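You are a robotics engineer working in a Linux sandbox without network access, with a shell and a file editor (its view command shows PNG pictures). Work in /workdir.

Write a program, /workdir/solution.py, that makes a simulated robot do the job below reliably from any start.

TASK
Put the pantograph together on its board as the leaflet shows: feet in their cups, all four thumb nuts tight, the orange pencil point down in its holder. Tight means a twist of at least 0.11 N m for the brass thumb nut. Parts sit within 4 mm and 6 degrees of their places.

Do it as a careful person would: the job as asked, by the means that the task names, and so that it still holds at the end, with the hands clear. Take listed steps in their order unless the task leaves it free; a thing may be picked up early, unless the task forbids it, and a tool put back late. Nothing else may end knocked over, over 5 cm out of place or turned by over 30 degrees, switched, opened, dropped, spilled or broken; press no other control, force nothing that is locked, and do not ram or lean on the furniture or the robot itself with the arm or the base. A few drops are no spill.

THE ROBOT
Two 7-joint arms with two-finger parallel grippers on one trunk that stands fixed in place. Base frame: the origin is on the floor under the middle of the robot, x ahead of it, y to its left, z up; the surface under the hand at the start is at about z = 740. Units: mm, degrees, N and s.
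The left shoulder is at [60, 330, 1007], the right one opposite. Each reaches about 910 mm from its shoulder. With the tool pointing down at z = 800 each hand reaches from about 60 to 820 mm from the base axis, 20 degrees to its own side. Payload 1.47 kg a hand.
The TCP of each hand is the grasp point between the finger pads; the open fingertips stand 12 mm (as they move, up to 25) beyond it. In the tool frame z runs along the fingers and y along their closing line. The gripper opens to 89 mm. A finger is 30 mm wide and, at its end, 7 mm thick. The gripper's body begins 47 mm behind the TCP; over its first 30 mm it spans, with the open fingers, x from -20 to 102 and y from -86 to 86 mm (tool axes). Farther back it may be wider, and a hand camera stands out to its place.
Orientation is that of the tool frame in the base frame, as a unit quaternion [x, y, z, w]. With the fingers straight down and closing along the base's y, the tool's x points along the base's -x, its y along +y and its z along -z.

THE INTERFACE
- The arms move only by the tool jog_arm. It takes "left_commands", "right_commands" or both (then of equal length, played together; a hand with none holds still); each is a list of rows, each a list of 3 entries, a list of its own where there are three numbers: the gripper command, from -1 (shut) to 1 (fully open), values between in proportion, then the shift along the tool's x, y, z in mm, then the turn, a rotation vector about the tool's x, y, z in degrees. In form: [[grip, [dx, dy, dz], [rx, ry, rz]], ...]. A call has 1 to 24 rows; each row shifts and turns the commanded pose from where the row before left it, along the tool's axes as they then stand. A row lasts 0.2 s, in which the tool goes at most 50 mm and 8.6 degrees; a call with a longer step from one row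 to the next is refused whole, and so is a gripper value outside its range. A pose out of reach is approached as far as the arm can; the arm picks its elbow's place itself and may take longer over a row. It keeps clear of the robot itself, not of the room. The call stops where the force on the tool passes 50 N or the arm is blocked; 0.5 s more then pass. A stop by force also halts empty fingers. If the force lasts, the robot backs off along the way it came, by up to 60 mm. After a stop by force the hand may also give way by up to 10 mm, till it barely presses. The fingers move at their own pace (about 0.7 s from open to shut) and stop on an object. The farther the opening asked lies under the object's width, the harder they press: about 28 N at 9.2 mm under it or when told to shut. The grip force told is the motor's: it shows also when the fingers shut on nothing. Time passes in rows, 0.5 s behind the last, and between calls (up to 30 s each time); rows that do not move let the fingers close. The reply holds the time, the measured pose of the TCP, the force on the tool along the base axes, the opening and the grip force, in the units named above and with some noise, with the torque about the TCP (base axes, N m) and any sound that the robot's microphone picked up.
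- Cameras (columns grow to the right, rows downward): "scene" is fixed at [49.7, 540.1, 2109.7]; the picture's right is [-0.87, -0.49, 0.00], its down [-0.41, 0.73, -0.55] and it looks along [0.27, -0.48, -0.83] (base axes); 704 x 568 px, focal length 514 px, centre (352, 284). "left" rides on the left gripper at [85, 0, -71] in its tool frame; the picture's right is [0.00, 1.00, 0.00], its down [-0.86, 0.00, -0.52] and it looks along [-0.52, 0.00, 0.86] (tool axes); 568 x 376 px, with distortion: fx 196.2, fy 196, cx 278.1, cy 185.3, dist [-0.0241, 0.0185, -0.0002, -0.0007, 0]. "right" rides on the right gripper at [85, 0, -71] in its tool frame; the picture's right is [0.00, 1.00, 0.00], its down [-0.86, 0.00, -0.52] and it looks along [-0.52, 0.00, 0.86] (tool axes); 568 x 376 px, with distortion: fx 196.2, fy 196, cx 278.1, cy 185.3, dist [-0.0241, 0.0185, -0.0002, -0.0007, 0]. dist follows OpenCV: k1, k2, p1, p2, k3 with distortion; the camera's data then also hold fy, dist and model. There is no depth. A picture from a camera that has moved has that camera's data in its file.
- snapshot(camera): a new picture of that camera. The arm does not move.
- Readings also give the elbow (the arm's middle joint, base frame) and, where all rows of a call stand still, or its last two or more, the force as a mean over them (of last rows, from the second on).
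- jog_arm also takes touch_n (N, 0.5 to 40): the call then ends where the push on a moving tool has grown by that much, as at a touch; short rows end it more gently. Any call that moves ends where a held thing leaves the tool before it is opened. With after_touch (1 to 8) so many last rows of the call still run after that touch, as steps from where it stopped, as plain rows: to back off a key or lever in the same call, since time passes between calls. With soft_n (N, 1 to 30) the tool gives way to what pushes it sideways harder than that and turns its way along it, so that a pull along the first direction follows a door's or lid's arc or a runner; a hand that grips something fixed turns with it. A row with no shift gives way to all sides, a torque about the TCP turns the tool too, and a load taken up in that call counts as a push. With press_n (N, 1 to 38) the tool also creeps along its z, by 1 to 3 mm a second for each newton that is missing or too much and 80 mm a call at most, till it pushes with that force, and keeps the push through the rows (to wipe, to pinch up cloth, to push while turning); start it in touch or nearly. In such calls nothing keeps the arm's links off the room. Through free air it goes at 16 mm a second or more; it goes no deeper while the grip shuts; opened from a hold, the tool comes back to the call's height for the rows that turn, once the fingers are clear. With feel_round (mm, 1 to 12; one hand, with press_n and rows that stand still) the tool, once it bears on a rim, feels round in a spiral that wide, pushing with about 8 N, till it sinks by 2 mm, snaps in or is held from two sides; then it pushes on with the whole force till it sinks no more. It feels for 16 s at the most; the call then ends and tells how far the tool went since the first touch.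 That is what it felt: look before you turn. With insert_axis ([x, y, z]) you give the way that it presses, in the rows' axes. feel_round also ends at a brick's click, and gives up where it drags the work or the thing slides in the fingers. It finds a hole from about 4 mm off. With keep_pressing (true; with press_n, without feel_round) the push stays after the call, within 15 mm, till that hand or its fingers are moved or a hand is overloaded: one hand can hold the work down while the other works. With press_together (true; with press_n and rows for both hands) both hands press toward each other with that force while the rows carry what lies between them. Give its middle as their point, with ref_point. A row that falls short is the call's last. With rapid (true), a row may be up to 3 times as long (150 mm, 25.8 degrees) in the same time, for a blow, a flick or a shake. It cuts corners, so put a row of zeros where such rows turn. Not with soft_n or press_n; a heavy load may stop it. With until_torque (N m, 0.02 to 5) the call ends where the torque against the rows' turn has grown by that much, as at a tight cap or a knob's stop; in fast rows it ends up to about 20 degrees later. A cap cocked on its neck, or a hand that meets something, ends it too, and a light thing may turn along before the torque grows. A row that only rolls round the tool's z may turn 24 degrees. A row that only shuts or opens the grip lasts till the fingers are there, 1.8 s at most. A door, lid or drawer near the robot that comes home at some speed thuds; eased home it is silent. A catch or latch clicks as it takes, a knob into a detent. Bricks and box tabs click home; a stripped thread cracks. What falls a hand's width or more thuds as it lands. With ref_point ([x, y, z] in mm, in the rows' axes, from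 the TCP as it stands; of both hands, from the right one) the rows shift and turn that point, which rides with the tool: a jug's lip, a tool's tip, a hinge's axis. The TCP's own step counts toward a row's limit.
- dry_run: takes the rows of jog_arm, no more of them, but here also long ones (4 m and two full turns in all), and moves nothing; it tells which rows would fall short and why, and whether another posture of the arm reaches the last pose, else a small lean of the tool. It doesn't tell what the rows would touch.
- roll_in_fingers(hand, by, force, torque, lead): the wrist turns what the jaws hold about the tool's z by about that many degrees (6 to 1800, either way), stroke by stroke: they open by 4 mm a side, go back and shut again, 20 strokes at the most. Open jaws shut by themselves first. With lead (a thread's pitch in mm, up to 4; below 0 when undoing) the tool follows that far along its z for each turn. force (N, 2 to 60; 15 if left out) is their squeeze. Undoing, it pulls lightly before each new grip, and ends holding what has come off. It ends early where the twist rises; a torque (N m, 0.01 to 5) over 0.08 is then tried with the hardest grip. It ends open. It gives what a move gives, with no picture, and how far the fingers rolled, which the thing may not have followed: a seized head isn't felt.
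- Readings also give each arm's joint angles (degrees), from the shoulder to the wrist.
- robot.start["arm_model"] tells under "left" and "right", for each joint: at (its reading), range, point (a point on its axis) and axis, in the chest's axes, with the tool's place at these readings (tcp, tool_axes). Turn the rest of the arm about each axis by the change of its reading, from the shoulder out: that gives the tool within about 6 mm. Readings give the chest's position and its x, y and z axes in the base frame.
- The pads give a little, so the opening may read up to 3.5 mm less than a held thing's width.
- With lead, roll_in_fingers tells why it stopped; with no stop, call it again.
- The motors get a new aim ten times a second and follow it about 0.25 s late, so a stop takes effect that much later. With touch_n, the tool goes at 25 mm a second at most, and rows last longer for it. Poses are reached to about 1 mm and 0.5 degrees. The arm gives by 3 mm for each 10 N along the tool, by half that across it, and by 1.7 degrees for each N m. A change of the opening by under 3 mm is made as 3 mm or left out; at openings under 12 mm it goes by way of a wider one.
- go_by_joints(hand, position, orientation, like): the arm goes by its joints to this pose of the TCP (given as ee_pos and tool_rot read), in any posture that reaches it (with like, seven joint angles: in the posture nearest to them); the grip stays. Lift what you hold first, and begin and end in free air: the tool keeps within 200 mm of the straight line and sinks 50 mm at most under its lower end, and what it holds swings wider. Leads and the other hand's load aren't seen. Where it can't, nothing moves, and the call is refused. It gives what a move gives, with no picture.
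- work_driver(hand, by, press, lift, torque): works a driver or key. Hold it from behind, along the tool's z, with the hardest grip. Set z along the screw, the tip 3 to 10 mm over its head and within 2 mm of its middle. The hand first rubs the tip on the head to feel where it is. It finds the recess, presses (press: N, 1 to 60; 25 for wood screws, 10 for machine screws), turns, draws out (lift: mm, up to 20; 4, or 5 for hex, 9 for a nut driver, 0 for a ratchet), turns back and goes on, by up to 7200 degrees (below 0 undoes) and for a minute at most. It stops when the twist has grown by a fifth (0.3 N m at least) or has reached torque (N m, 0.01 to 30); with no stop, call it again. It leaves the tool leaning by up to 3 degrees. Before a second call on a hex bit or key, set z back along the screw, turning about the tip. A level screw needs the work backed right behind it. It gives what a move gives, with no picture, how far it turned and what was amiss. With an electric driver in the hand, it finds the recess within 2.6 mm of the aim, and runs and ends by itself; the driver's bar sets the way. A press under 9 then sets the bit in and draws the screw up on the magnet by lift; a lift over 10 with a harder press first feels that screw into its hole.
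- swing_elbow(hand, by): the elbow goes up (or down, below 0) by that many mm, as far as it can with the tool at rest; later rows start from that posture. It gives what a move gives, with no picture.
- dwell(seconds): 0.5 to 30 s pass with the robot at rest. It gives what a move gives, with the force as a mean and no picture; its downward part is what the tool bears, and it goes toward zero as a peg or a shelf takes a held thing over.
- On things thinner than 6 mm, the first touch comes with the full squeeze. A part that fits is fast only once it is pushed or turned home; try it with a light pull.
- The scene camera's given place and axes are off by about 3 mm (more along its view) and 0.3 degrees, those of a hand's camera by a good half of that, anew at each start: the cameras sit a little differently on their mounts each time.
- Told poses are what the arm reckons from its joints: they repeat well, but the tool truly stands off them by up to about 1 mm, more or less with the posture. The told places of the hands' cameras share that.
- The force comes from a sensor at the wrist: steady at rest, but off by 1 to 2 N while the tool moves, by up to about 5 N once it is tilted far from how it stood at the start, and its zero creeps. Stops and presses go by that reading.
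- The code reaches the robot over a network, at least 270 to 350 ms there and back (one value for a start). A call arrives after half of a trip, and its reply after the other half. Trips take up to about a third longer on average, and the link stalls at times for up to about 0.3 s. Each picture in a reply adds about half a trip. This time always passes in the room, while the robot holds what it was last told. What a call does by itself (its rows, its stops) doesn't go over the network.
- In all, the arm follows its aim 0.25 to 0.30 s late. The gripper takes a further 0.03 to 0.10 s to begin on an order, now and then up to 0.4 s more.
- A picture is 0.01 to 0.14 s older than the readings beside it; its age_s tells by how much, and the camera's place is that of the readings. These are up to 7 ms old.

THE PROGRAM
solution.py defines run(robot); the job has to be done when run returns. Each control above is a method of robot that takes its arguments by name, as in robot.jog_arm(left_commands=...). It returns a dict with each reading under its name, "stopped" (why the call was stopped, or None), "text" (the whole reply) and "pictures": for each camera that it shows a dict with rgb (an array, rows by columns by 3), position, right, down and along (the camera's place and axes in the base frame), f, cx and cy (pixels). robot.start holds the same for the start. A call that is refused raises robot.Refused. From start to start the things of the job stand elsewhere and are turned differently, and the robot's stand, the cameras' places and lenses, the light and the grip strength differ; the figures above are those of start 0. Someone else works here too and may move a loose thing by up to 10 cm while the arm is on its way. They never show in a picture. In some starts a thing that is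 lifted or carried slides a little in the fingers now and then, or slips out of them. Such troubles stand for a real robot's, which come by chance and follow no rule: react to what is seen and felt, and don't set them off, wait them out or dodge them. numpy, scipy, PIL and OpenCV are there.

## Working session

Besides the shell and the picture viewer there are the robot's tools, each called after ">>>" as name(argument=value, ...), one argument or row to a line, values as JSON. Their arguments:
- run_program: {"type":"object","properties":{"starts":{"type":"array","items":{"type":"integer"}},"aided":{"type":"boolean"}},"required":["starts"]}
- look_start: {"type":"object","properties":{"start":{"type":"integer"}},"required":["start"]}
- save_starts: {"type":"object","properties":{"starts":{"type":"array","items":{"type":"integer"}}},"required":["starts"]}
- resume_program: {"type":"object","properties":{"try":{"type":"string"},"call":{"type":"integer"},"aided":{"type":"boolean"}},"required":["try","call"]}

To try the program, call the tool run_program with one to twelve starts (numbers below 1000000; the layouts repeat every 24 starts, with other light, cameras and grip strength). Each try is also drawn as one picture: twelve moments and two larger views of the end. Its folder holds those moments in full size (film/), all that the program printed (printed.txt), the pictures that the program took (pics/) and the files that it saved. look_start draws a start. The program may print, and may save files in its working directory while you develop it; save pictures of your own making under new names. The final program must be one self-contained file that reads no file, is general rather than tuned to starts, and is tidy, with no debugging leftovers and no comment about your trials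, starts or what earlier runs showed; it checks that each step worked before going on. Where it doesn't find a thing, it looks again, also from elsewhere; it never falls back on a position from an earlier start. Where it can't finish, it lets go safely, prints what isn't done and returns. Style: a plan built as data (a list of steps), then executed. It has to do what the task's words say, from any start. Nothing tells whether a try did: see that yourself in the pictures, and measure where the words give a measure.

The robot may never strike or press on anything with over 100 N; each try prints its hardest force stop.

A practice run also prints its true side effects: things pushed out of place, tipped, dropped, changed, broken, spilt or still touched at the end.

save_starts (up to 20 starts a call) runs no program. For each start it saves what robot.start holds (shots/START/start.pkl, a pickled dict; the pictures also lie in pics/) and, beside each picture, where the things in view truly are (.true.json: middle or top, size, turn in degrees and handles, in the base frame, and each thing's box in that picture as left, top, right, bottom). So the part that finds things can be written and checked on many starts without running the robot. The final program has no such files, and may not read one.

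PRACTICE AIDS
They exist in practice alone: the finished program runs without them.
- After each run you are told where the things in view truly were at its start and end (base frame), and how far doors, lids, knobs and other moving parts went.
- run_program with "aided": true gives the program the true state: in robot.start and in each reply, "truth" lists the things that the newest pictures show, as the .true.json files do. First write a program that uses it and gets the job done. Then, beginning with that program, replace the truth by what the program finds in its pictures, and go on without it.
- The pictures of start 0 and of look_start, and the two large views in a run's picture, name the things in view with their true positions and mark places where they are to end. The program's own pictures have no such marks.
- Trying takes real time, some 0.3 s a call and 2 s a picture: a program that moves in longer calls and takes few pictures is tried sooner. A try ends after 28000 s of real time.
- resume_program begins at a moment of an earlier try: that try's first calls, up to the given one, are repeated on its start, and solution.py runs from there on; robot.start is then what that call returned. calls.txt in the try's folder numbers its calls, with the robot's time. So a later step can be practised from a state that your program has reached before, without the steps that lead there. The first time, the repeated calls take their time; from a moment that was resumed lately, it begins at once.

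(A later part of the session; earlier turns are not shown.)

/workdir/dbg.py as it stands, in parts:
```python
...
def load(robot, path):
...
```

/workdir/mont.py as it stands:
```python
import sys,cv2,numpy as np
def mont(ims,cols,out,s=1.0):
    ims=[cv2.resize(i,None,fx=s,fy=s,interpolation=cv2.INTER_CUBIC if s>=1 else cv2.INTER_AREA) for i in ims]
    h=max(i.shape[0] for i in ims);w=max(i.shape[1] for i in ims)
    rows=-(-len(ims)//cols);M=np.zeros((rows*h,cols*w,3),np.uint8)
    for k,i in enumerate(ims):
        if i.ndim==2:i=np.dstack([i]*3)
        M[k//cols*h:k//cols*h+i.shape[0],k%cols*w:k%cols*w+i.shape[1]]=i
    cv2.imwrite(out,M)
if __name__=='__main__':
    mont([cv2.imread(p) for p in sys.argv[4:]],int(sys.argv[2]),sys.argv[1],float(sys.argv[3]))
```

>>> run_program(
  starts=[132,133,134,135,136,137,138,139,140,141,142,143],
)

```text
start 132: the program ran to its end; ended at 2409 s after 1137 calls; force stops 0; side effects: none; picture: runs/051_start132/film.png
truly, at the start (base frame, mm): pantograph board middle [685.0, 53.0, 760.0], turned -90.0 degrees; red pantograph bar middle [651.0, 359.0, 768.0], turned 4.0 degrees; green pantograph bar middle [660.0, 297.0, 768.0], turned 175.0 degrees; blue pantograph bar middle [685.0, -200.0, 770.0], turned 0.0 degrees; yellow pantograph bar middle [685.0, -260.0, 773.0], turned 0.0 degrees; jumbo pencil middle [655.0, 421.0, 801.0], turned -86.0 degrees; brass thumb nut middle [812.0, -384.0, 748.0], turned 154.0 degrees; brass thumb nut middle [554.0, -337.0, 757.0], turned 74.0 degrees; brass thumb nut middle [760.0, -289.0, 757.0], turned 72.0 degrees; brass thumb nut middle [806.0, -294.0, 757.0], turned 165.0 degrees; upper bar board middle [685.0, -260.0, 755.0], turned -90.0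 degrees; lower bar board middle [651.0, 359.0, 765.0], turned -86.0 degrees
truly, at the end (base frame, mm): pantograph board middle [685.0, 53.0, 760.0], turned -90.0 degrees; red pantograph bar middle [705.0, 144.0, 771.0], turned -42.0 degrees; green pantograph bar middle [664.0, 34.0, 771.0], turned -42.0 degrees; blue pantograph bar middle [705.0, -3.0, 772.0], turned -139.0 degrees; yellow pantograph bar middle [664.0, 108.0, 775.0], turned 42.0 degrees; jumbo pencil middle [622.0, -75.0, 804.0], turned 169.0 degrees; brass thumb nut middle [787.0, 71.0, 786.0], turned 133.0 degrees; brass thumb nut middle [705.0, -2.0, 786.0], turned 15.0 degrees; brass thumb nut middle [623.0, 71.0, 786.0], turned 48.0 degrees; brass thumb nut middle [705.0, 144.0, 786.0], turned 152.0 degrees; lower bar board middle [650.0, 359.0, 765.0], turned -86.0 degrees; upper bar board middle [685.0, -260.0, 755.0], turned -90.0 degrees
The pantograph is put together.

start 133: the program ran to its end; ended at 2453 s after 1238 calls; force stops 0; side effects: none; picture: runs/051_start133/film.png
truly, at the start (base frame, mm): pantograph board middle [695.0, -43.0, 760.0], turned -94.0 degrees; red pantograph bar middle [711.0, 321.0, 768.0], turned 14.0 degrees; green pantograph bar middle [725.0, 263.0, 768.0], turned 14.0 degrees; blue pantograph bar middle [682.0, -296.0, 770.0], turned 1.0 degrees; yellow pantograph bar middle [683.0, -356.0, 773.0], turned 1.0 degrees; jumbo pencil middle [706.0, 382.0, 801.0], turned -76.0 degrees; brass thumb nut middle [607.0, -445.0, 757.0], turned -25.0 degrees; brass thumb nut middle [778.0, -393.0, 757.0], turned -157.0 degrees; brass thumb nut middle [600.0, -394.0, 757.0], turned -54.0 degrees; brass thumb nut middle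 [834.0, -413.0, 752.0], turned -92.0 degrees; upper bar board middle [683.0, -356.0, 755.0], turned -89.0 degrees
truly, at the end (base frame, mm): pantograph board middle [697.0, -46.0, 760.0], turned -94.0 degrees; red pantograph bar middle [723.0, 44.0, 771.0], turned -46.0 degrees; green pantograph bar middle [675.0, -63.0, 771.0], turned -46.0 degrees; blue pantograph bar middle [713.0, -102.0, 772.0], turned -142.0 degrees; yellow pantograph bar middle [680.0, 11.0, 775.0], turned 38.0 degrees; jumbo pencil middle [626.0, -169.0, 804.0], turned 149.0 degrees; brass thumb nut middle [799.0, -35.0, 786.0], turned 63.0 degrees; brass thumb nut middle [713.0, -102.0, 786.0], turned -171.0 degrees; brass thumb nut middle [636.0, -24.0, 786.0], turned -109.0 degrees; brass thumb nut middle [723.0, 44.0, 786.0], turned -98.0 degrees; upper bar board middle [683.0, -356.0, 755.0], turned -89.0 degrees; lower bar board middle [711.0, 321.0, 765.0], turned -76.0 degrees
The pantograph is put together.

start 134: the program ran to its end; ended at 2735 s after 1343 calls; force stops 0; side effects: none; picture: runs/051_start134/film.png
truly, at the start (base frame, mm): pantograph board middle [641.0, 59.0, 760.0], turned -93.0 degrees; red pantograph bar middle [708.0, 393.0, 768.0], turned -13.0 degrees; green pantograph bar middle [692.0, 307.0, 764.0], turned 160.0 degrees; blue pantograph bar middle [745.0, -166.0, 751.0], turned -3.0 degrees; yellow pantograph bar middle [704.0, -282.0, 773.0], turned -5.0 degrees; jumbo pencil middle [731.0, 450.0, 801.0], turned -103.0 degrees; brass thumb nut middle [577.0, -345.0, 757.0], turned -161.0 degrees; brass thumb nut middle [745.0, -343.0, 757.0], turned -168.0 degrees; brass thumb nut middle [568.0, -262.0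, 757.0], turned 151.0 degrees; brass thumb nut middle [799.0, -296.0, 757.0], turned 27.0 degrees; upper bar board middle [704.0, -282.0, 755.0], turned -95.0 degrees; lower bar board middle [708.0, 393.0, 765.0], turned -103.0 degrees
truly, at the end (base frame, mm): pantograph board middle [641.0, 60.0, 760.0], turned -93.0 degrees; red pantograph bar middle [665.0, 151.0, 771.0], turned -45.0 degrees; green pantograph bar middle [619.0, 42.0, 771.0], turned -45.0 degrees; blue pantograph bar middle [658.0, 4.0, 772.0], turned -141.0 degrees; yellow pantograph bar middle [623.0, 116.0, 775.0], turned 39.0 degrees; jumbo pencil middle [571.0, -66.0, 804.0], turned 122.0 degrees; brass thumb nut middle [743.0, 73.0, 786.0], turned 138.0 degrees; brass thumb nut middle [657.0, 3.0, 786.0], turned -178.0 degrees; brass thumb nut middle [580.0, 81.0, 786.0], turned -127.0 degrees; brass thumb nut middle [665.0, 151.0, 786.0], turned 28.0 degrees; lower bar board middle [708.0, 393.0, 765.0], turned -103.0 degrees; upper bar board middle [704.0, -282.0, 755.0], turned -95.0 degrees
The pantograph is put together.

start 135: the program ran to its end; ended at 2727 s after 1318 calls; force stops 0; side effects: none; picture: runs/051_start135/film.png
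truly, at the start (base frame, mm): pantograph board middle [658.0, 63.0, 760.0], turned -82.0 degrees; red pantograph bar middle [763.0, 400.0, 769.0], turned 3.0 degrees; green pantograph bar middle [700.0, 338.0, 768.0], turned 4.0 degrees; blue pantograph bar middle [692.0, -188.0, 770.0], turned 0.0 degrees; yellow pantograph bar middle [692.0, -248.0, 773.0], turned 0.0 degrees; jumbo pencil middle [701.0, 459.0, 801.0], turned -86.0 degrees; brass thumb nut middle [645.0, -376.0, 748.0], turned 15.0 degrees; brass thumb nut middle [552.0, -382.0, 748.0], turned -50.0 degrees; brass thumb nut middle [566.0, -266.0, 757.0], turned -24.0 degrees; brass thumb nut middle [748.0, -374.0, 748.0], turned 35.0 degrees
truly, at the end (base frame, mm): pantograph board middle [659.0, 64.0, 760.0], turned -82.0 degrees; red pantograph bar middle [665.0, 157.0, 771.0], turned -34.0 degrees; green pantograph bar middle [640.0, 41.0, 771.0], turned -34.0 degrees; blue pantograph bar middle [686.0, 11.0, 772.0], turned -129.0 degrees; yellow pantograph bar middle [630.0, 114.0, 775.0], turned 50.0 degrees; jumbo pencil middle [617.0, -73.0, 804.0], turned 93.0 degrees; brass thumb nut middle [665.0, 157.0, 786.0], turned -110.0 degrees; brass thumb nut middle [757.0, 96.0, 786.0], turned 56.0 degrees; brass thumb nut middle [686.0, 11.0, 786.0], turned 54.0 degrees; lower bar board middle [696.0, 398.0, 765.0], turned -86.0 degrees; upper bar board middle [692.0, -248.0, 755.0], turned -90.0 degrees
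The pantograph is put together.

start 136: the program ran to its end; ended at 3572 s after 1731 calls; force stops 0; side effects: none; picture: runs/051_start136/film.png
truly, at the start (base frame, mm): pantograph board middle [714.0, 118.0, 760.0], turned -94.0 degrees; red pantograph bar middle [694.0, 440.0, 768.0], turned 3.0 degrees; green pantograph bar middle [697.0, 380.0, 768.0], turned 3.0 degrees; blue pantograph bar middle [704.0, -137.0, 770.0], turned 12.0 degrees; yellow pantograph bar middle [735.0, -210.0, 773.0], turned 0.0 degrees; jumbo pencil middle [701.0, 501.0, 801.0], turned -87.0 degrees; brass thumb nut middle [706.0, -328.0, 748.0], turned -87.0 degrees; brass thumb nut middle [608.0, -223.0, 757.0], turned 71.0 degrees; brass thumb nut middle [661.0, -234.0, 757.0], turned 174.0 degrees; brass thumb nut middle [844.0, -329.0, 748.0], turned -83.0 degrees; upper bar board middle [735.0, -210.0, 755.0], turned -90.0 degrees; lower bar board middle [694.0, 440.0, 765.0], turned -87.0 degrees
truly, at the end (base frame, mm): pantograph board middle [714.0, 119.0, 760.0], turned -94.0 degrees; red pantograph bar middle [740.0, 209.0, 771.0], turned -46.0 degrees; green pantograph bar middle [691.0, 101.0, 771.0], turned -46.0 degrees; blue pantograph bar middle [729.0, 62.0, 772.0], turned -142.0 degrees; yellow pantograph bar middle [697.0, 175.0, 775.0], turned 38.0 degrees; jumbo pencil middle [643.0, -6.0, 804.0], turned -120.0 degrees; brass thumb nut middle [729.0, 62.0, 786.0], turned -88.0 degrees; brass thumb nut middle [653.0, 141.0, 786.0], turned -170.0 degrees; brass thumb nut middle [740.0, 209.0, 786.0], turned -121.0 degrees; lower bar board middle [694.0, 440.0, 765.0], turned -87.0 degrees; upper bar board middle [735.0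, -210.0, 755.0], turned -90.0 degrees
The pantograph is put together.

start 137: the program ran to its end; ended at 2361 s after 1105 calls; force stops 0; side effects: none; picture: runs/051_start137/film.png
truly, at the start (base frame, mm): pantograph board middle [656.0, 10.0, 760.0], turned -91.0 degrees; red pantograph bar middle [683.0, 364.0, 768.0], turned 3.0 degrees; green pantograph bar middle [687.0, 304.0, 768.0], turned 3.0 degrees; blue pantograph bar middle [691.0, -244.0, 770.0], turned -2.0 degrees; yellow pantograph bar middle [689.0, -304.0, 773.0], turned -2.0 degrees; jumbo pencil middle [690.0, 425.0, 801.0], turned -87.0 degrees; brass thumb nut middle [630.0, -432.0, 748.0], turned -34.0 degrees; brass thumb nut middle [825.0, -394.0, 757.0], turned 154.0 degrees; brass thumb nut middle [559.0, -412.0, 748.0], turned -51.0 degrees; brass thumb nut middle [740.0, -379.0, 757.0], turned -37.0 degrees; upper bar board middle [689.0, -304.0, 755.0], turned -92.0 degrees
truly, at the end (base frame, mm): pantograph board middle [657.0, 10.0, 760.0], turned -91.0 degrees; red pantograph bar middle [678.0, 101.0, 771.0], turned -43.0 degrees; green pantograph bar middle [635.0, -9.0, 771.0], turned -43.0 degrees; blue pantograph bar middle [675.0, -47.0, 772.0], turned -139.0 degrees; yellow pantograph bar middle [637.0, 64.0, 775.0], turned 42.0 degrees; jumbo pencil middle [593.0, -118.0, 804.0], turned 107.0 degrees; brass thumb nut middle [758.0, 26.0, 786.0], turned 43.0 degrees; brass thumb nut middle [678.0, 101.0, 786.0], turned 160.0 degrees; brass thumb nut middle [675.0, -47.0, 786.0], turned 23.0 degrees; brass thumb nut middle [595.0, 29.0, 786.0], turned -43.0 degrees; lower bar board middle [683.0, 364.0, 765.0], turned -87.0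 degrees; upper bar board middle [689.0, -304.0, 755.0], turned -92.0 degrees
The pantograph is put together.

start 138: the program ran to its end; ended at 2374 s after 1144 calls; force stops 0; side effects: none; picture: runs/051_start138/film.png
truly, at the start (base frame, mm): pantograph board middle [677.0, 79.0, 760.0], turned 1.0 degrees; red pantograph bar middle [648.0, 353.0, 768.0], turned -6.0 degrees; green pantograph bar middle [685.0, 288.0, 768.0], turned -20.0 degrees; blue pantograph bar middle [685.0, -200.0, 770.0], turned 0.0 degrees; yellow pantograph bar middle [685.0, -260.0, 773.0], turned 0.0 degrees; jumbo pencil middle [664.0, 412.0, 801.0], turned -96.0 degrees; brass thumb nut middle [747.0, -320.0, 757.0], turned -4.0 degrees; brass thumb nut middle [600.0, -358.0, 752.0], turned 92.0 degrees; brass thumb nut middle [796.0, -381.0, 748.0], turned -19.0 degrees; brass thumb nut middle [658.0, -379.0, 748.0], turned 134.0 degrees; lower bar board middle [648.0, 353.0, 765.0], turned -96.0 degrees
truly, at the end (base frame, mm): pantograph board middle [677.0, 80.0, 760.0], turned 1.0 degrees; red pantograph bar middle [585.0, 97.0, 771.0], turned 49.0 degrees; green pantograph bar middle [697.0, 59.0, 771.0], turned 49.0 degrees; blue pantograph bar middle [732.0, 101.0, 772.0], turned -47.0 degrees; yellow pantograph bar middle [624.0, 57.0, 775.0], turned -47.0 degrees; jumbo pencil middle [807.0, 21.0, 804.0], turned 174.0 degrees; brass thumb nut middle [585.0, 97.0, 786.0], turned -16.0 degrees; brass thumb nut middle [657.0, 181.0, 786.0], turned -95.0 degrees; brass thumb nut middle [733.0, 100.0, 786.0], turned -173.0 degrees; brass thumb nut middle [661.0, 17.0, 786.0], turned -159.0 degrees; lower bar board middle [648.0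, 353.0, 765.0], turned -96.0 degrees; upper bar board middle [685.0, -260.0, 755.0], turned -90.0 degrees
The pantograph is put together.

start 139: the program ran to its end; ended at 2514 s after 1210 calls; force stops 0; side effects: none; picture: runs/051_start139/film.png
truly, at the start (base frame, mm): pantograph board middle [686.0, -32.0, 760.0], turned 176.0 degrees; red pantograph bar middle [711.0, 353.0, 768.0], turned 5.0 degrees; green pantograph bar middle [689.0, 247.0, 764.0], turned 157.0 degrees; blue pantograph bar middle [685.0, -250.0, 770.0], turned 0.0 degrees; yellow pantograph bar middle [685.0, -310.0, 773.0], turned 0.0 degrees; jumbo pencil middle [715.0, 414.0, 801.0], turned -85.0 degrees; brass thumb nut middle [822.0, -424.0, 748.0], turned 75.0 degrees; brass thumb nut middle [724.0, -387.0, 757.0], turned 146.0 degrees; brass thumb nut middle [589.0, -339.0, 757.0], turned 88.0 degrees; brass thumb nut middle [535.0, -364.0, 752.0], turned 90.0 degrees; lower bar board middle [711.0, 353.0, 765.0], turned -85.0 degrees
truly, at the end (base frame, mm): pantograph board middle [686.0, -32.0, 760.0], turned 176.0 degrees; red pantograph bar middle [775.0, -59.0, 771.0], turned -136.0 degrees; green pantograph bar middle [668.0, -9.0, 771.0], turned -137.0 degrees; blue pantograph bar middle [629.0, -47.0, 772.0], turned 128.0 degrees; yellow pantograph bar middle [742.0, -15.0, 775.0], turned -53.0 degrees; jumbo pencil middle [562.0, 39.0, 804.0], turned -86.0 degrees; brass thumb nut middle [775.0, -59.0, 786.0], turned 111.0 degrees; brass thumb nut middle [696.0, -134.0, 786.0], turned -152.0 degrees; brass thumb nut middle [628.0, -47.0, 786.0], turned 149.0 degrees; brass thumb nut middle [709.0, 29.0, 786.0], turned 135.0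 degrees; lower bar board middle [711.0, 353.0, 765.0], turned -85.0 degrees; upper bar board middle [685.0, -310.0, 755.0], turned -90.0 degrees
The pantograph is put together.

start 140: the program ran to its end; ended at 2652 s after 1339 calls; force stops 0; side effects: none; picture: runs/051_start140/film.png
truly, at the start (base frame, mm): pantograph board middle [701.0, 50.0, 760.0], turned -87.0 degrees; red pantograph bar middle [683.0, 404.0, 768.0], turned -22.0 degrees; green pantograph bar middle [589.0, 369.0, 768.0], turned 2.0 degrees; blue pantograph bar middle [751.0, -196.0, 771.0], turned 10.0 degrees; yellow pantograph bar middle [685.0, -260.0, 773.0], turned 0.0 degrees; jumbo pencil middle [715.0, 456.0, 801.0], turned -112.0 degrees; brass thumb nut middle [550.0, -281.0, 757.0], turned 49.0 degrees; brass thumb nut middle [614.0, -331.0, 757.0], turned -156.0 degrees; brass thumb nut middle [671.0, -346.0, 757.0], turned -35.0 degrees; brass thumb nut middle [815.0, -364.0, 748.0], turned -55.0 degrees; lower bar board middle [683.0, 404.0, 765.0], turned -112.0 degrees; upper bar board middle [685.0, -260.0, 755.0], turned -90.0 degrees
truly, at the end (base frame, mm): pantograph board middle [701.0, 50.0, 760.0], turned -88.0 degrees; red pantograph bar middle [716.0, 142.0, 771.0], turned -40.0 degrees; green pantograph bar middle [680.0, 29.0, 771.0], turned -40.0 degrees; blue pantograph bar middle [723.0, -6.0, 772.0], turned -135.0 degrees; yellow pantograph bar middle [677.0, 103.0, 775.0], turned 45.0 degrees; jumbo pencil middle [644.0, -82.0, 804.0], turned 142.0 degrees; brass thumb nut middle [638.0, 64.0, 786.0], turned 113.0 degrees; brass thumb nut middle [716.0, 142.0, 786.0], turned -47.0 degrees; brass thumb nut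 middle [722.0, -6.0, 786.0], turned -111.0 degrees; brass thumb nut middle [801.0, 71.0, 786.0], turned 19.0 degrees; lower bar board middle [683.0, 404.0, 765.0], turned -112.0 degrees; upper bar board middle [685.0, -260.0, 755.0], turned -90.0 degrees
The pantograph is put together.

start 141: the program ran to its end; ended at 2629 s after 1278 calls; force stops 0; side effects: none; picture: runs/051_start141/film.png
truly, at the start (base frame, mm): pantograph board middle [684.0, -101.0, 760.0], turned 0.0 degrees; red pantograph bar middle [693.0, 266.0, 768.0], turned -11.0 degrees; green pantograph bar middle [699.0, 188.0, 764.0], turned -162.0 degrees; blue pantograph bar middle [693.0, -291.0, 770.0], turned -3.0 degrees; yellow pantograph bar middle [690.0, -351.0, 773.0], turned -3.0 degrees; jumbo pencil middle [714.0, 324.0, 801.0], turned -101.0 degrees; brass thumb nut middle [745.0, -465.0, 748.0], turned -59.0 degrees; brass thumb nut middle [631.0, -465.0, 748.0], turned -19.0 degrees; brass thumb nut middle [790.0, -354.0, 757.0], turned -158.0 degrees; brass thumb nut middle [603.0, -354.0, 757.0], turned 28.0 degrees; lower bar board middle [693.0, 266.0, 765.0], turned -101.0 degrees
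truly, at the end (base frame, mm): pantograph board middle [684.0, -101.0, 760.0], turned 0.0 degrees; red pantograph bar middle [592.0, -81.0, 771.0], turned 48.0 degrees; green pantograph bar middle [703.0, -122.0, 771.0], turned 48.0 degrees; blue pantograph bar middle [740.0, -81.0, 772.0], turned -48.0 degrees; yellow pantograph bar middle [629.0, -122.0, 775.0], turned -48.0 degrees; jumbo pencil middle [813.0, -163.0, 804.0], turned -96.0 degrees; brass thumb nut middle [740.0, -82.0, 786.0], turned 77.0 degrees; brass thumb nut middle [666.0, 0.0, 786.0], turned 42.0 degrees; brass thumb nut middle [666.0, -163.0, 786.0], turned -137.0 degrees; brass thumb nut middle [592.0, -81.0, 786.0], turned 96.0 degrees; upper bar board middle [690.0, -351.0, 755.0], turned -93.0 degrees; lower bar board middle [693.0, 266.0, 765.0], turned -101.0 degrees
The pantograph is put together.

start 142: the program ran to its end; ended at 2424 s after 1180 calls; force stops 0; side effects: none; picture: runs/051_start142/film.png
truly, at the start (base frame, mm): pantograph board middle [674.0, 63.0, 760.0], turned -84.0 degrees; red pantograph bar middle [669.0, 402.0, 768.0], turned 8.0 degrees; green pantograph bar middle [678.0, 345.0, 768.0], turned -162.0 degrees; blue pantograph bar middle [665.0, -203.0, 770.0], turned 6.0 degrees; yellow pantograph bar middle [672.0, -263.0, 773.0], turned 6.0 degrees; jumbo pencil middle [669.0, 464.0, 801.0], turned -82.0 degrees; brass thumb nut middle [554.0, -342.0, 757.0], turned -161.0 degrees; brass thumb nut middle [652.0, -364.0, 752.0], turned -155.0 degrees; brass thumb nut middle [819.0, -245.0, 751.0], turned -136.0 degrees; brass thumb nut middle [764.0, -261.0, 757.0], turned 152.0 degrees; upper bar board middle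 [672.0, -263.0, 755.0], turned -84.0 degrees; lower bar board middle [669.0, 402.0, 765.0], turned -82.0 degrees
truly, at the end (base frame, mm): pantograph board middle [674.0, 63.0, 760.0], turned -84.0 degrees; red pantograph bar middle [684.0, 157.0, 771.0], turned -36.0 degrees; green pantograph bar middle [655.0, 42.0, 771.0], turned -36.0 degrees; blue pantograph bar middle [700.0, 10.0, 772.0], turned -132.0 degrees; yellow pantograph bar middle [647.0, 116.0, 775.0], turned 48.0 degrees; jumbo pencil middle [626.0, -72.0, 804.0], turned 112.0 degrees; brass thumb nut middle [773.0, 92.0, 786.0], turned -73.0 degrees; brass thumb nut middle [700.0, 10.0, 786.0], turned 97.0 degrees; brass thumb nut middle [684.0, 157.0, 786.0], turned 145.0 degrees; brass thumb nut middle [610.0, 74.0, 786.0], turned 142.0 degrees; lower bar board middle [669.0, 403.0, 765.0], turned -82.0 degrees; upper bar board middle [672.0, -263.0, 755.0], turned -84.0 degrees
The pantograph is put together.

start 143: the program ran to its end; ended at 2614 s after 1232 calls; force stops 0; side effects: none; picture: runs/051_start143/film.png
truly, at the start (base frame, mm): pantograph board middle [650.0, 96.0, 760.0], turned -90.0 degrees; red pantograph bar middle [650.0, 461.0, 768.0], turned -5.0 degrees; green pantograph bar middle [645.0, 402.0, 768.0], turned -5.0 degrees; blue pantograph bar middle [670.0, -143.0, 770.0], turned -1.0 degrees; yellow pantograph bar middle [669.0, -203.0, 773.0], turned -1.0 degrees; jumbo pencil middle [665.0, 521.0, 801.0], turned -95.0 degrees; brass thumb nut middle [690.0, -320.0, 748.0], turned -178.0 degrees; brass thumb nut middle [755.0, -334.0, 748.0], turned -161.0 degrees; brass thumb nut middle [625.0, -230.0, 757.0], turned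 -16.0 degrees; brass thumb nut middle [793.0, -211.0, 757.0], turned 66.0 degrees
truly, at the end (base frame, mm): pantograph board middle [650.0, 97.0, 760.0], turned -90.0 degrees; red pantograph bar middle [670.0, 188.0, 771.0], turned -42.0 degrees; green pantograph bar middle [629.0, 77.0, 771.0], turned -42.0 degrees; blue pantograph bar middle [670.0, 41.0, 772.0], turned -138.0 degrees; yellow pantograph bar middle [629.0, 151.0, 775.0], turned 42.0 degrees; jumbo pencil middle [588.0, -34.0, 804.0], turned 174.0 degrees; brass thumb nut middle [669.0, 40.0, 786.0], turned -86.0 degrees; brass thumb nut middle [752.0, 114.0, 786.0], turned -89.0 degrees; brass thumb nut middle [588.0, 115.0, 786.0], turned -106.0 degrees; brass thumb nut middle [670.0, 188.0, 786.0], turned 113.0 degrees; lower bar board middle [650.0, 462.0, 765.0], turned -95.0 degrees; upper bar board middle [669.0, -203.0, 755.0], turned -91.0 degrees
The pantograph is put together.
```

```bash
cd /workdir; L() { ls runs/051_start$1/pics/*.png | awk -F/ '{print $NF+0, $0}' | sort -n | tail -3 | cut -d' ' -f2; }; python3 mont.py v/a.png 3 1.0 $(L 135) $(L 136); for s in $(seq 132 143); do echo -n "$s:$(ls runs/051_start$s/pics/*.png | wc -l) "; done; echo; python3 - <<'E'
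import glob,os,json
R='runs/051_start136'
snaps=[l.split() for l in open(R+'/calls.txt') if 'snapshot' in l]
pics=sorted([p for p in glob.glob(R+'/pics/*.png') if not os.path.basename(p).startswith('000')],key=lambda p:int(os.path.basename(p).split('_')[0]))
last=0
for s,p in zip(snaps,pics):
    j=json.load(open(p[:-4]+'.json'))
    gap=int(s[0])-last; last=int(s[0])
    if gap>16: print(f'\n[+{gap} calls]',end=' ')
    print(os.path.basename(p)[:-4].replace('_left','L').replace('_right','R'),end=' ')
E
```

```text
132:147 133:153 134:199 135:176 136:262 137:150 138:159 139:159 140:179 141:179 142:159 143:174 
007L 011L 015L 018L 024R 028R 032R 036R 042R 046R 050R 056L 060L 064L 068L 072L 076L 081L 090L 094L 097L 113L 116L 120L 133L 137L 140L 155L 159L 162L 168L 181L 187L 196L 199L 202L 209R 219R 230R 243R 246R 249R 255L 267L 270L 273L 284L 297L 303L 306L 310L 313L 316L 319L 323L 336L 339L 342L 353L 359L 362L 366L 370R 373R 376R 381R 393R 396R 405L 408L 413L 419L 432L 439L 442L 446L 449L 452L 455L 458L 461L 464L 468L 471L 474L 478L 490L 497L 500L 510L 516L 519L 523L 528R 531R 534R 538R 547R 550R 553R 563R 570L 574L 577L 580L 583L 586L 589L 592L 595L 601R 604R 609R 614R 626R 634L 637L 642L 645L 648L 651L 654L 657L 663L 666L 669L 672L 675L 678L 681L 684L 687L 690L 696R 699R 702R 706R 709R 712R 720L 730L 736L 745L 748L 753L 759L 768L 774L 783L 786L 791L 795L 804L 807L 810L 
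[+22 calls] 832L 835L 838L 843L 847L 854L 
[+92 calls] 949L 952L 955L 959R 962R 965R 971L 983L 987L 990L 
[+23 calls] 1013L 1016L 1019L 1023L 1029L 1034L 
[+78 calls] 1114L 1118L 1121L 1126R 1129R 1134R 1138R 1148R 1155R 1158R 1161R 1165R 1168R 1171R 1174R 1178R 1181R 1184R 1187R 1190R 1194R 1197R 1200R 1204R 1216R 1222R 1235R 1239R 1242R 1247L 1259L 1262L 1265L 
[+22 calls] 1287L 1290L 1293L 1297L 1301L 1306L 
[+119 calls] 1427L 1430L 1433L 1437R 1440R 1445R 1449R 1457R 1465R 1473R 1476R 1479R 1489L 1502L 1505L 1508L 
[+22 calls] 1530L 1533L 1538L 1542L 1546L 1551L 
[+144 calls] 1697L 1700L 1703L 1707L 1710L 1713L 1717L 1729L 1737L 1740L 1743L 1746L 1749L 1752L 1757L 1768L 1777L 1782L 
[+18 calls] 1800L 1803L 1806L 
```

View /workdir/v/a.png

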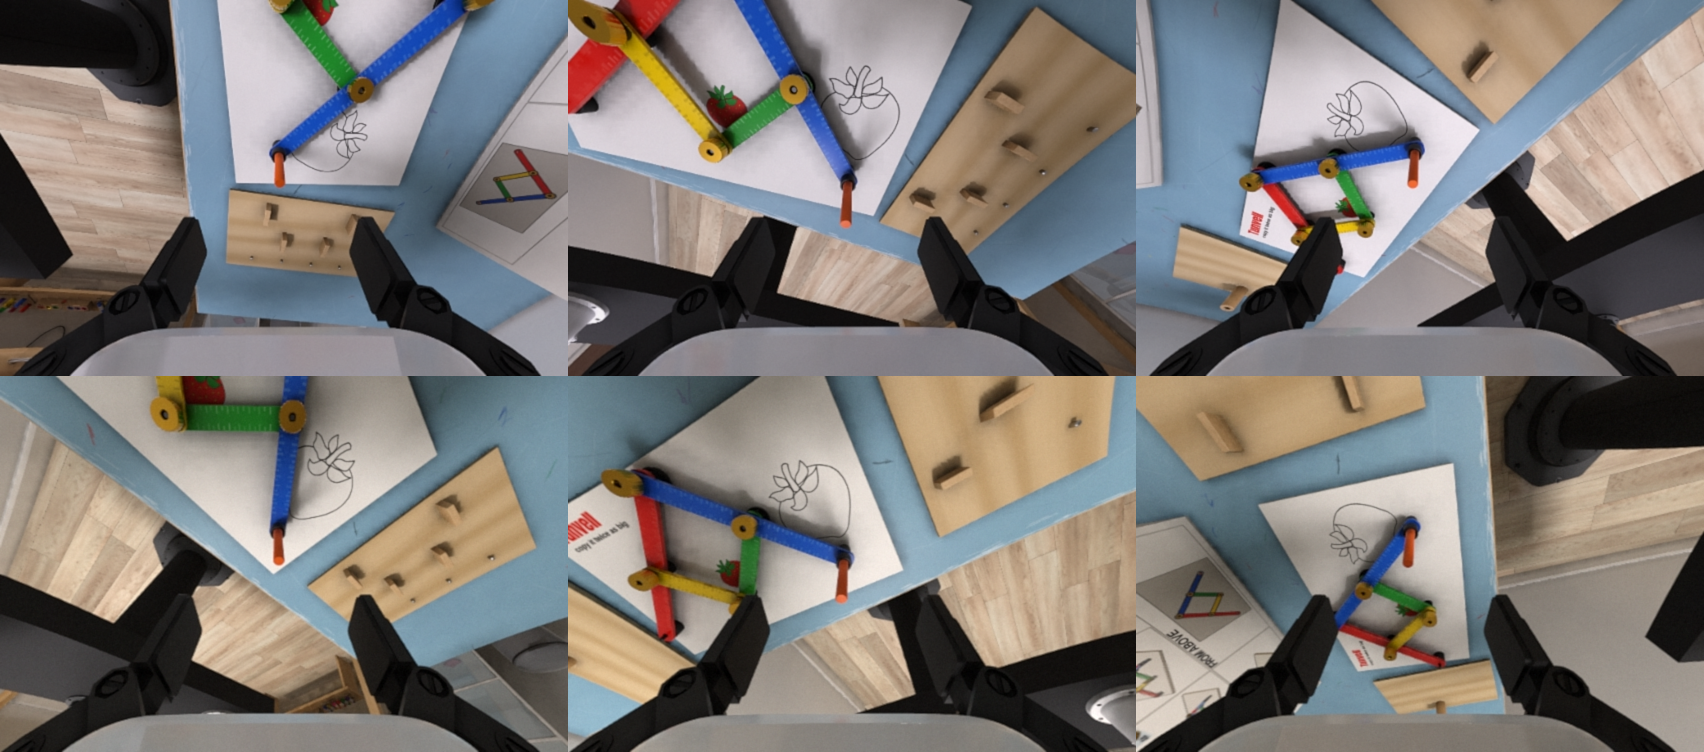

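```bash
cd /workdir && cat > cs.py <<'E'
import sys,glob,os,cv2
from mont import mont
run,a,b=sys.argv[1],int(sys.argv[2]),int(sys.argv[3]); step=int(sys.argv[4]) if len(sys.argv)>4 else 1
P=sorted([p for p in glob.glob(f'runs/{run}/pics/*.png') if a<=int(os.path.basename(p).split('_')[0])<=b],key=lambda p:int(os.path.basename(p).split('_')[0]))[::step]
I=[]
for p in P:
    i=cv2.resize(cv2.imread(p),None,fx=.42,fy=.42,interpolation=cv2.INTER_AREA); cv2.putText(i,os.path.basename(p)[:-4],(2,150),0,.45,(255,255,255),1); I.append(i)
mont(I,8,'v/a.png'); print(len(P))
E
python3 cs.py 051_start136 243 470
```

```text
44
```

View /workdir/v/a.png

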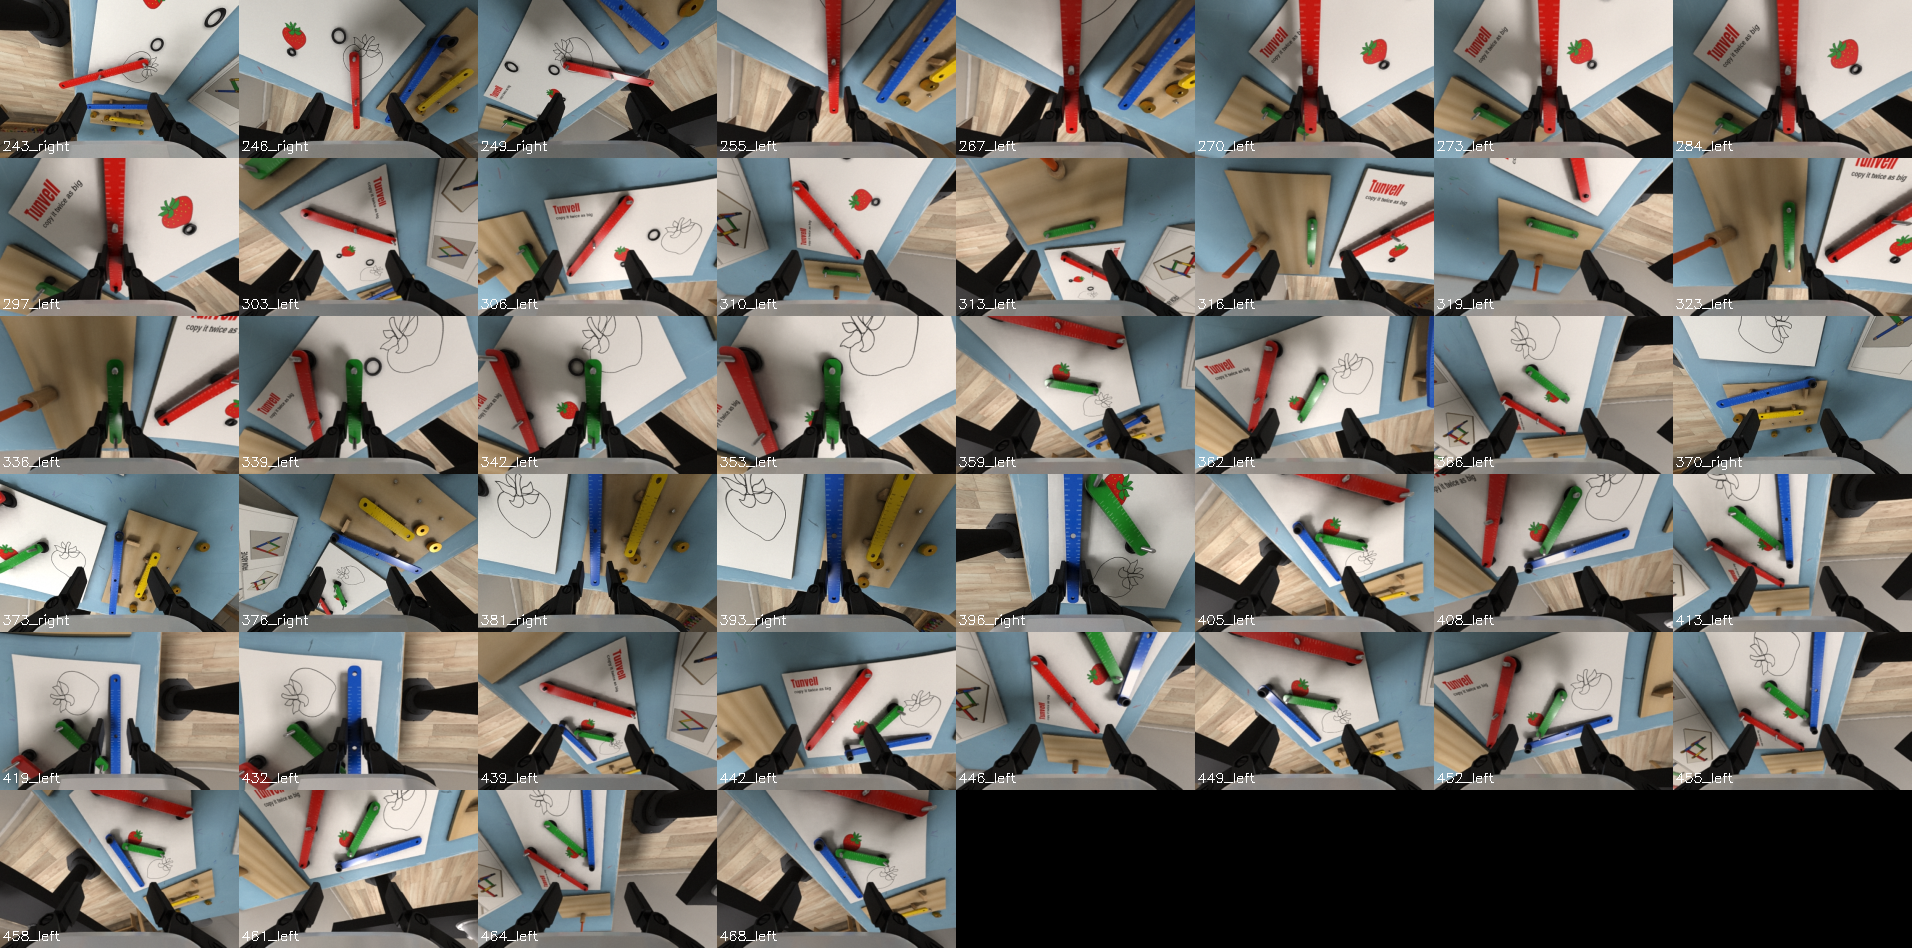

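```bash
cd /workdir && cat > sl.py <<'E'
import sys,glob,os,cv2,numpy as np,json
def state(p):
    g=cv2.imread(p).max(2).astype(float)
    open_=max(np.median(g[235:262,178:196]),np.median(g[235:262,362:380]))
    mid=max(np.median(g[215:235,248:255]),np.median(g[215:235,301:308]))
    out=max(np.median(g[215:235,237:243]),np.median(g[215:235,313:319]))
    return open_,mid,out
for run in sorted(glob.glob(f'runs/{sys.argv[1]}_start*')):
    snaps=[int(l.split()[0]) for l in open(run+'/calls.txt') if 'snapshot' in l]
    P=sorted([p for p in glob.glob(run+'/pics/*.png') if not os.path.basename(p).startswith('000')],key=lambda p:int(os.path.basename(p).split('_')[0]))
    S=[]
    for p in P:
        o,m,u=state(p); S.append('H' if m<45 else 'p' if u<45 else '.')
    s=''.join(S); print(run[-3:],s)
    import re
    print('    short carries:',[(os.path.basename(P[m.start()])[:-4],len(m.group()),snaps[min(m.end(),len(snaps)-1)]-snaps[m.end()-1]) for m in re.finditer('H+',s) if len(m.group())<3])
E
python3 sl.py 051
```

```text
132 .................pHHHH......pHHHH......pHH...pHHHH......pHHHH............pHHH.....p......pHHH.....p......pHHH.....p......pHHH.....p......H......
    short carries: [('213_right', 2, 8), ('1173_left', 1, 7)]
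133 .................pHHHH......pHHHH......pHHHH......pHHHH............pHHH.....p......pHHH.....p......pHH...pHH...pHHH.....p......pHHH.....p......HHHH...
    short carries: [('694_right', 2, 10), ('736_left', 2, 9)]
134 .................pHHHHH......pHH...pHHHH......pHH...pHHHH......pHHHH............pH........................pHH...pHHH.....p......p............pHHH.....p......pHHH.....p......pHHH.....p......H......
    short carries: [('166_left', 2, 8), ('258_right', 2, 8), ('436_right', 1, 7), ('536_right', 2, 9), ('1376_left', 1, 12)]
135 .................pHHHH......pHHHH......pHHHH......pHHHH............pHHH.....p......pH...............pHH...pHH...pHH...pHHH.....p......pHHH.....p......pHHH.....p.............
    short carries: [('574_right', 1, 7), ('645_right', 2, 13), ('688_left', 2, 9), ('731_left', 2, 9)]
136 .................pHHH.........H.....H.....pHHHHH......pHHHH......pHH...pH............pHHHH......pHHHH............pH........................pHH...pHH...pHHH.....p......pHHH.....p......pH...............pHH...pHHH.....p......pHH...pHHH.....p......H.......H......
    short carries: [('168_left', 1, 12), ('209_right', 1, 9), ('393_right', 2, 8), ('432_left', 1, 7), ('626_right', 1, 7), ('730_left', 2, 9), ('768_left', 2, 9), ('1148_right', 1, 7), ('1216_right', 2, 13), ('1457_right', 2, 8), ('1717_left', 1, 12), ('1757_left', 1, 11)]
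137 .................pHHHH......pHHHH......pHH...pHHHH......pHHHH...............pHHH.....p......pHHH.....p......pHHH.....p......pHHH.....p......H......
    short carries: [('216_right', 2, 8), ('1135_left', 1, 12)]
138 .................pHHHH......pHHHH......pHHHH......pHHHH............pHHH.....p......pHH...pHHH.....p......pHHH.....p......pHH...pHH...pHHH.....p......H..H...
    short carries: [('522_right', 2, 8), ('899_right', 2, 9), ('943_right', 2, 9), ('1174_left', 1, 11), ('1191_left', 1, 15)]
139 .................pHH...p.HHH......pHHHH......pH..H......pHH...pHHHH............pHHH.....p......pHHH.....p......pHH...pHHH.....p......pHHH.....p.............
    short carries: [('099_left', 2, 8), ('252_right', 1, 3), ('269_right', 1, 6), ('309_right', 2, 8), ('788_right', 2, 9)]
140 .................pHHHH......pH.........H.....pHHHHH......pH............pHH...pHHHH......pHHHH............pHHH.....p......pHHH.....p......pHHH.....p......pHHH.....p......H......
    short carries: [('151_left', 1, 7), ('190_left', 1, 9), ('307_right', 1, 7), ('367_right', 2, 8), ('1372_left', 1, 9)]
141 .................pHHHH......pHH...pHHHH......pHHHH......pHHHH............pHHH.....p......pHHH.....p......pHHH.....p......p.............pHH...pHH...pHHH.....p......H........H...
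    short carries: [('158_left', 2, 8), ('975_right', 2, 13), ('1019_right', 2, 15), ('1270_left', 1, 11), ('1322_right', 1, 15)]
142 .................pHHHH......pHH...pHHHH......pHHHH......pHHHH............pHHH.....p......HHH...pHHH.....p......pHH...pHHH.....p......pHHH.....p......H......
    short carries: [('154_left', 2, 8), ('772_right', 2, 8), ('1211_left', 1, 10)]
143 .................pHHHH......pHHHH......p.....p.........pHHH.......p................p..H.............pHHH.....p......pHHH.....p......pHHH.....p......pHHH.....p.............
    short carries: [('446_right', 1, 6)]
```

```bash
cd /workdir && python3 cs.py 051_start143 195 480
```

```text
58
```

View /workdir/v/a.png

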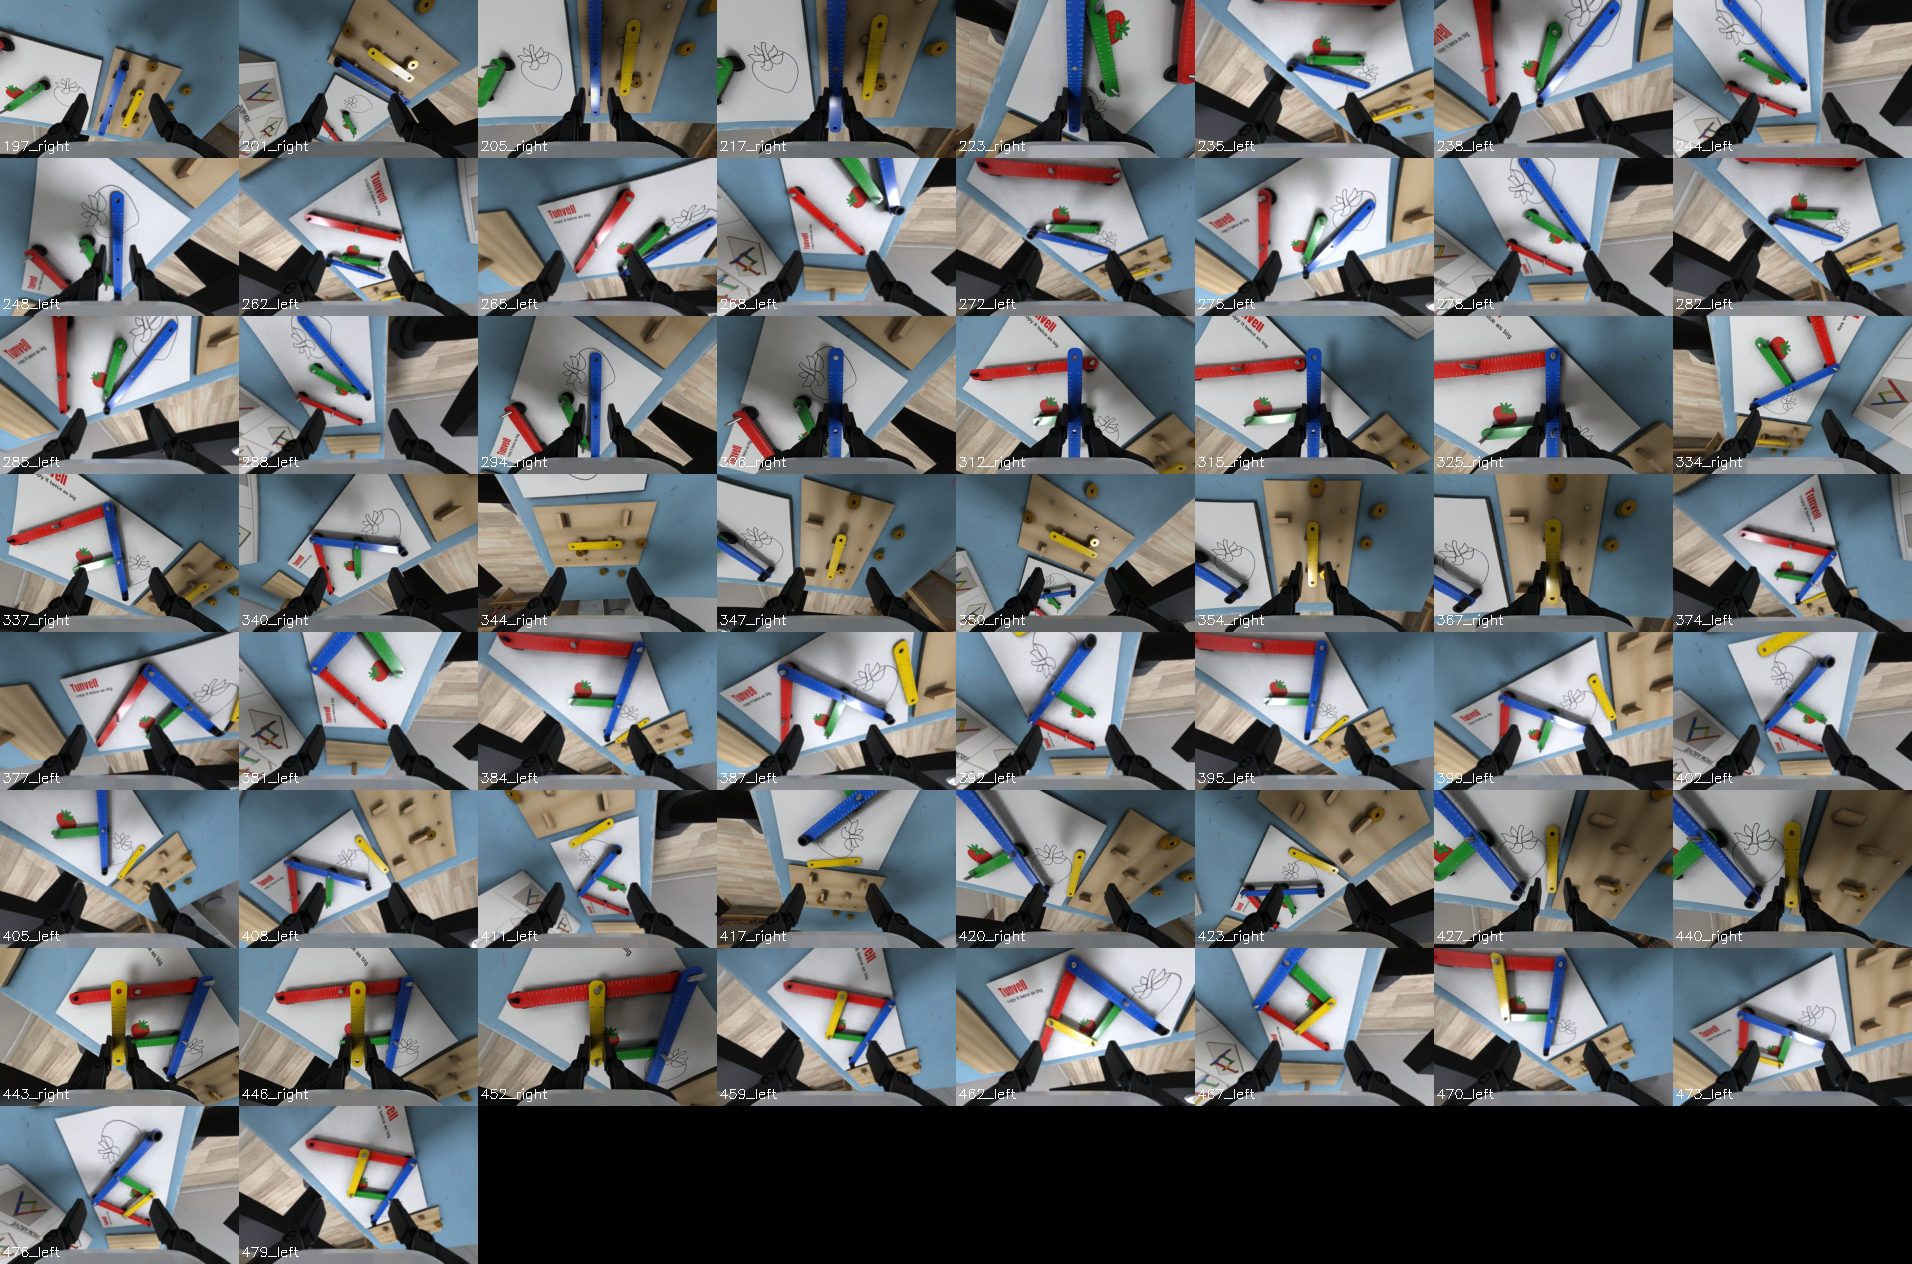

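```bash
cd /workdir && python3 - <<'E'
import glob,os,cv2
from mont import mont
def seq(s,first,ks):
    P=sorted(glob.glob(f'runs/051_start{s}/pics/*.png'),key=lambda p:int(os.path.basename(p).split('_')[0]))
    i=[int(os.path.basename(p).split('_')[0]) for p in P].index(first); out=[]
    for k in ks:
        p=P[i+k]; im=cv2.resize(cv2.imread(p),None,fx=.5,fy=.5,interpolation=cv2.INTER_AREA); cv2.putText(im,f'{s}:'+os.path.basename(p)[:-4],(2,180),0,.5,(255,255,255),1); out.append(im)
    return out
I=seq(136,359,(0,1))+seq(136,432,(0,4,5,11))+seq(134,436,(0,1,8,13,23,25))+seq(135,574,(0,1,5,11,14,16))+seq(140,151,(0,1,2,5,8,9))+seq(140,307,(0,1,2,5,11,13))
mont(I,6,'v/a.png')
E
```

```text
(no output)
```

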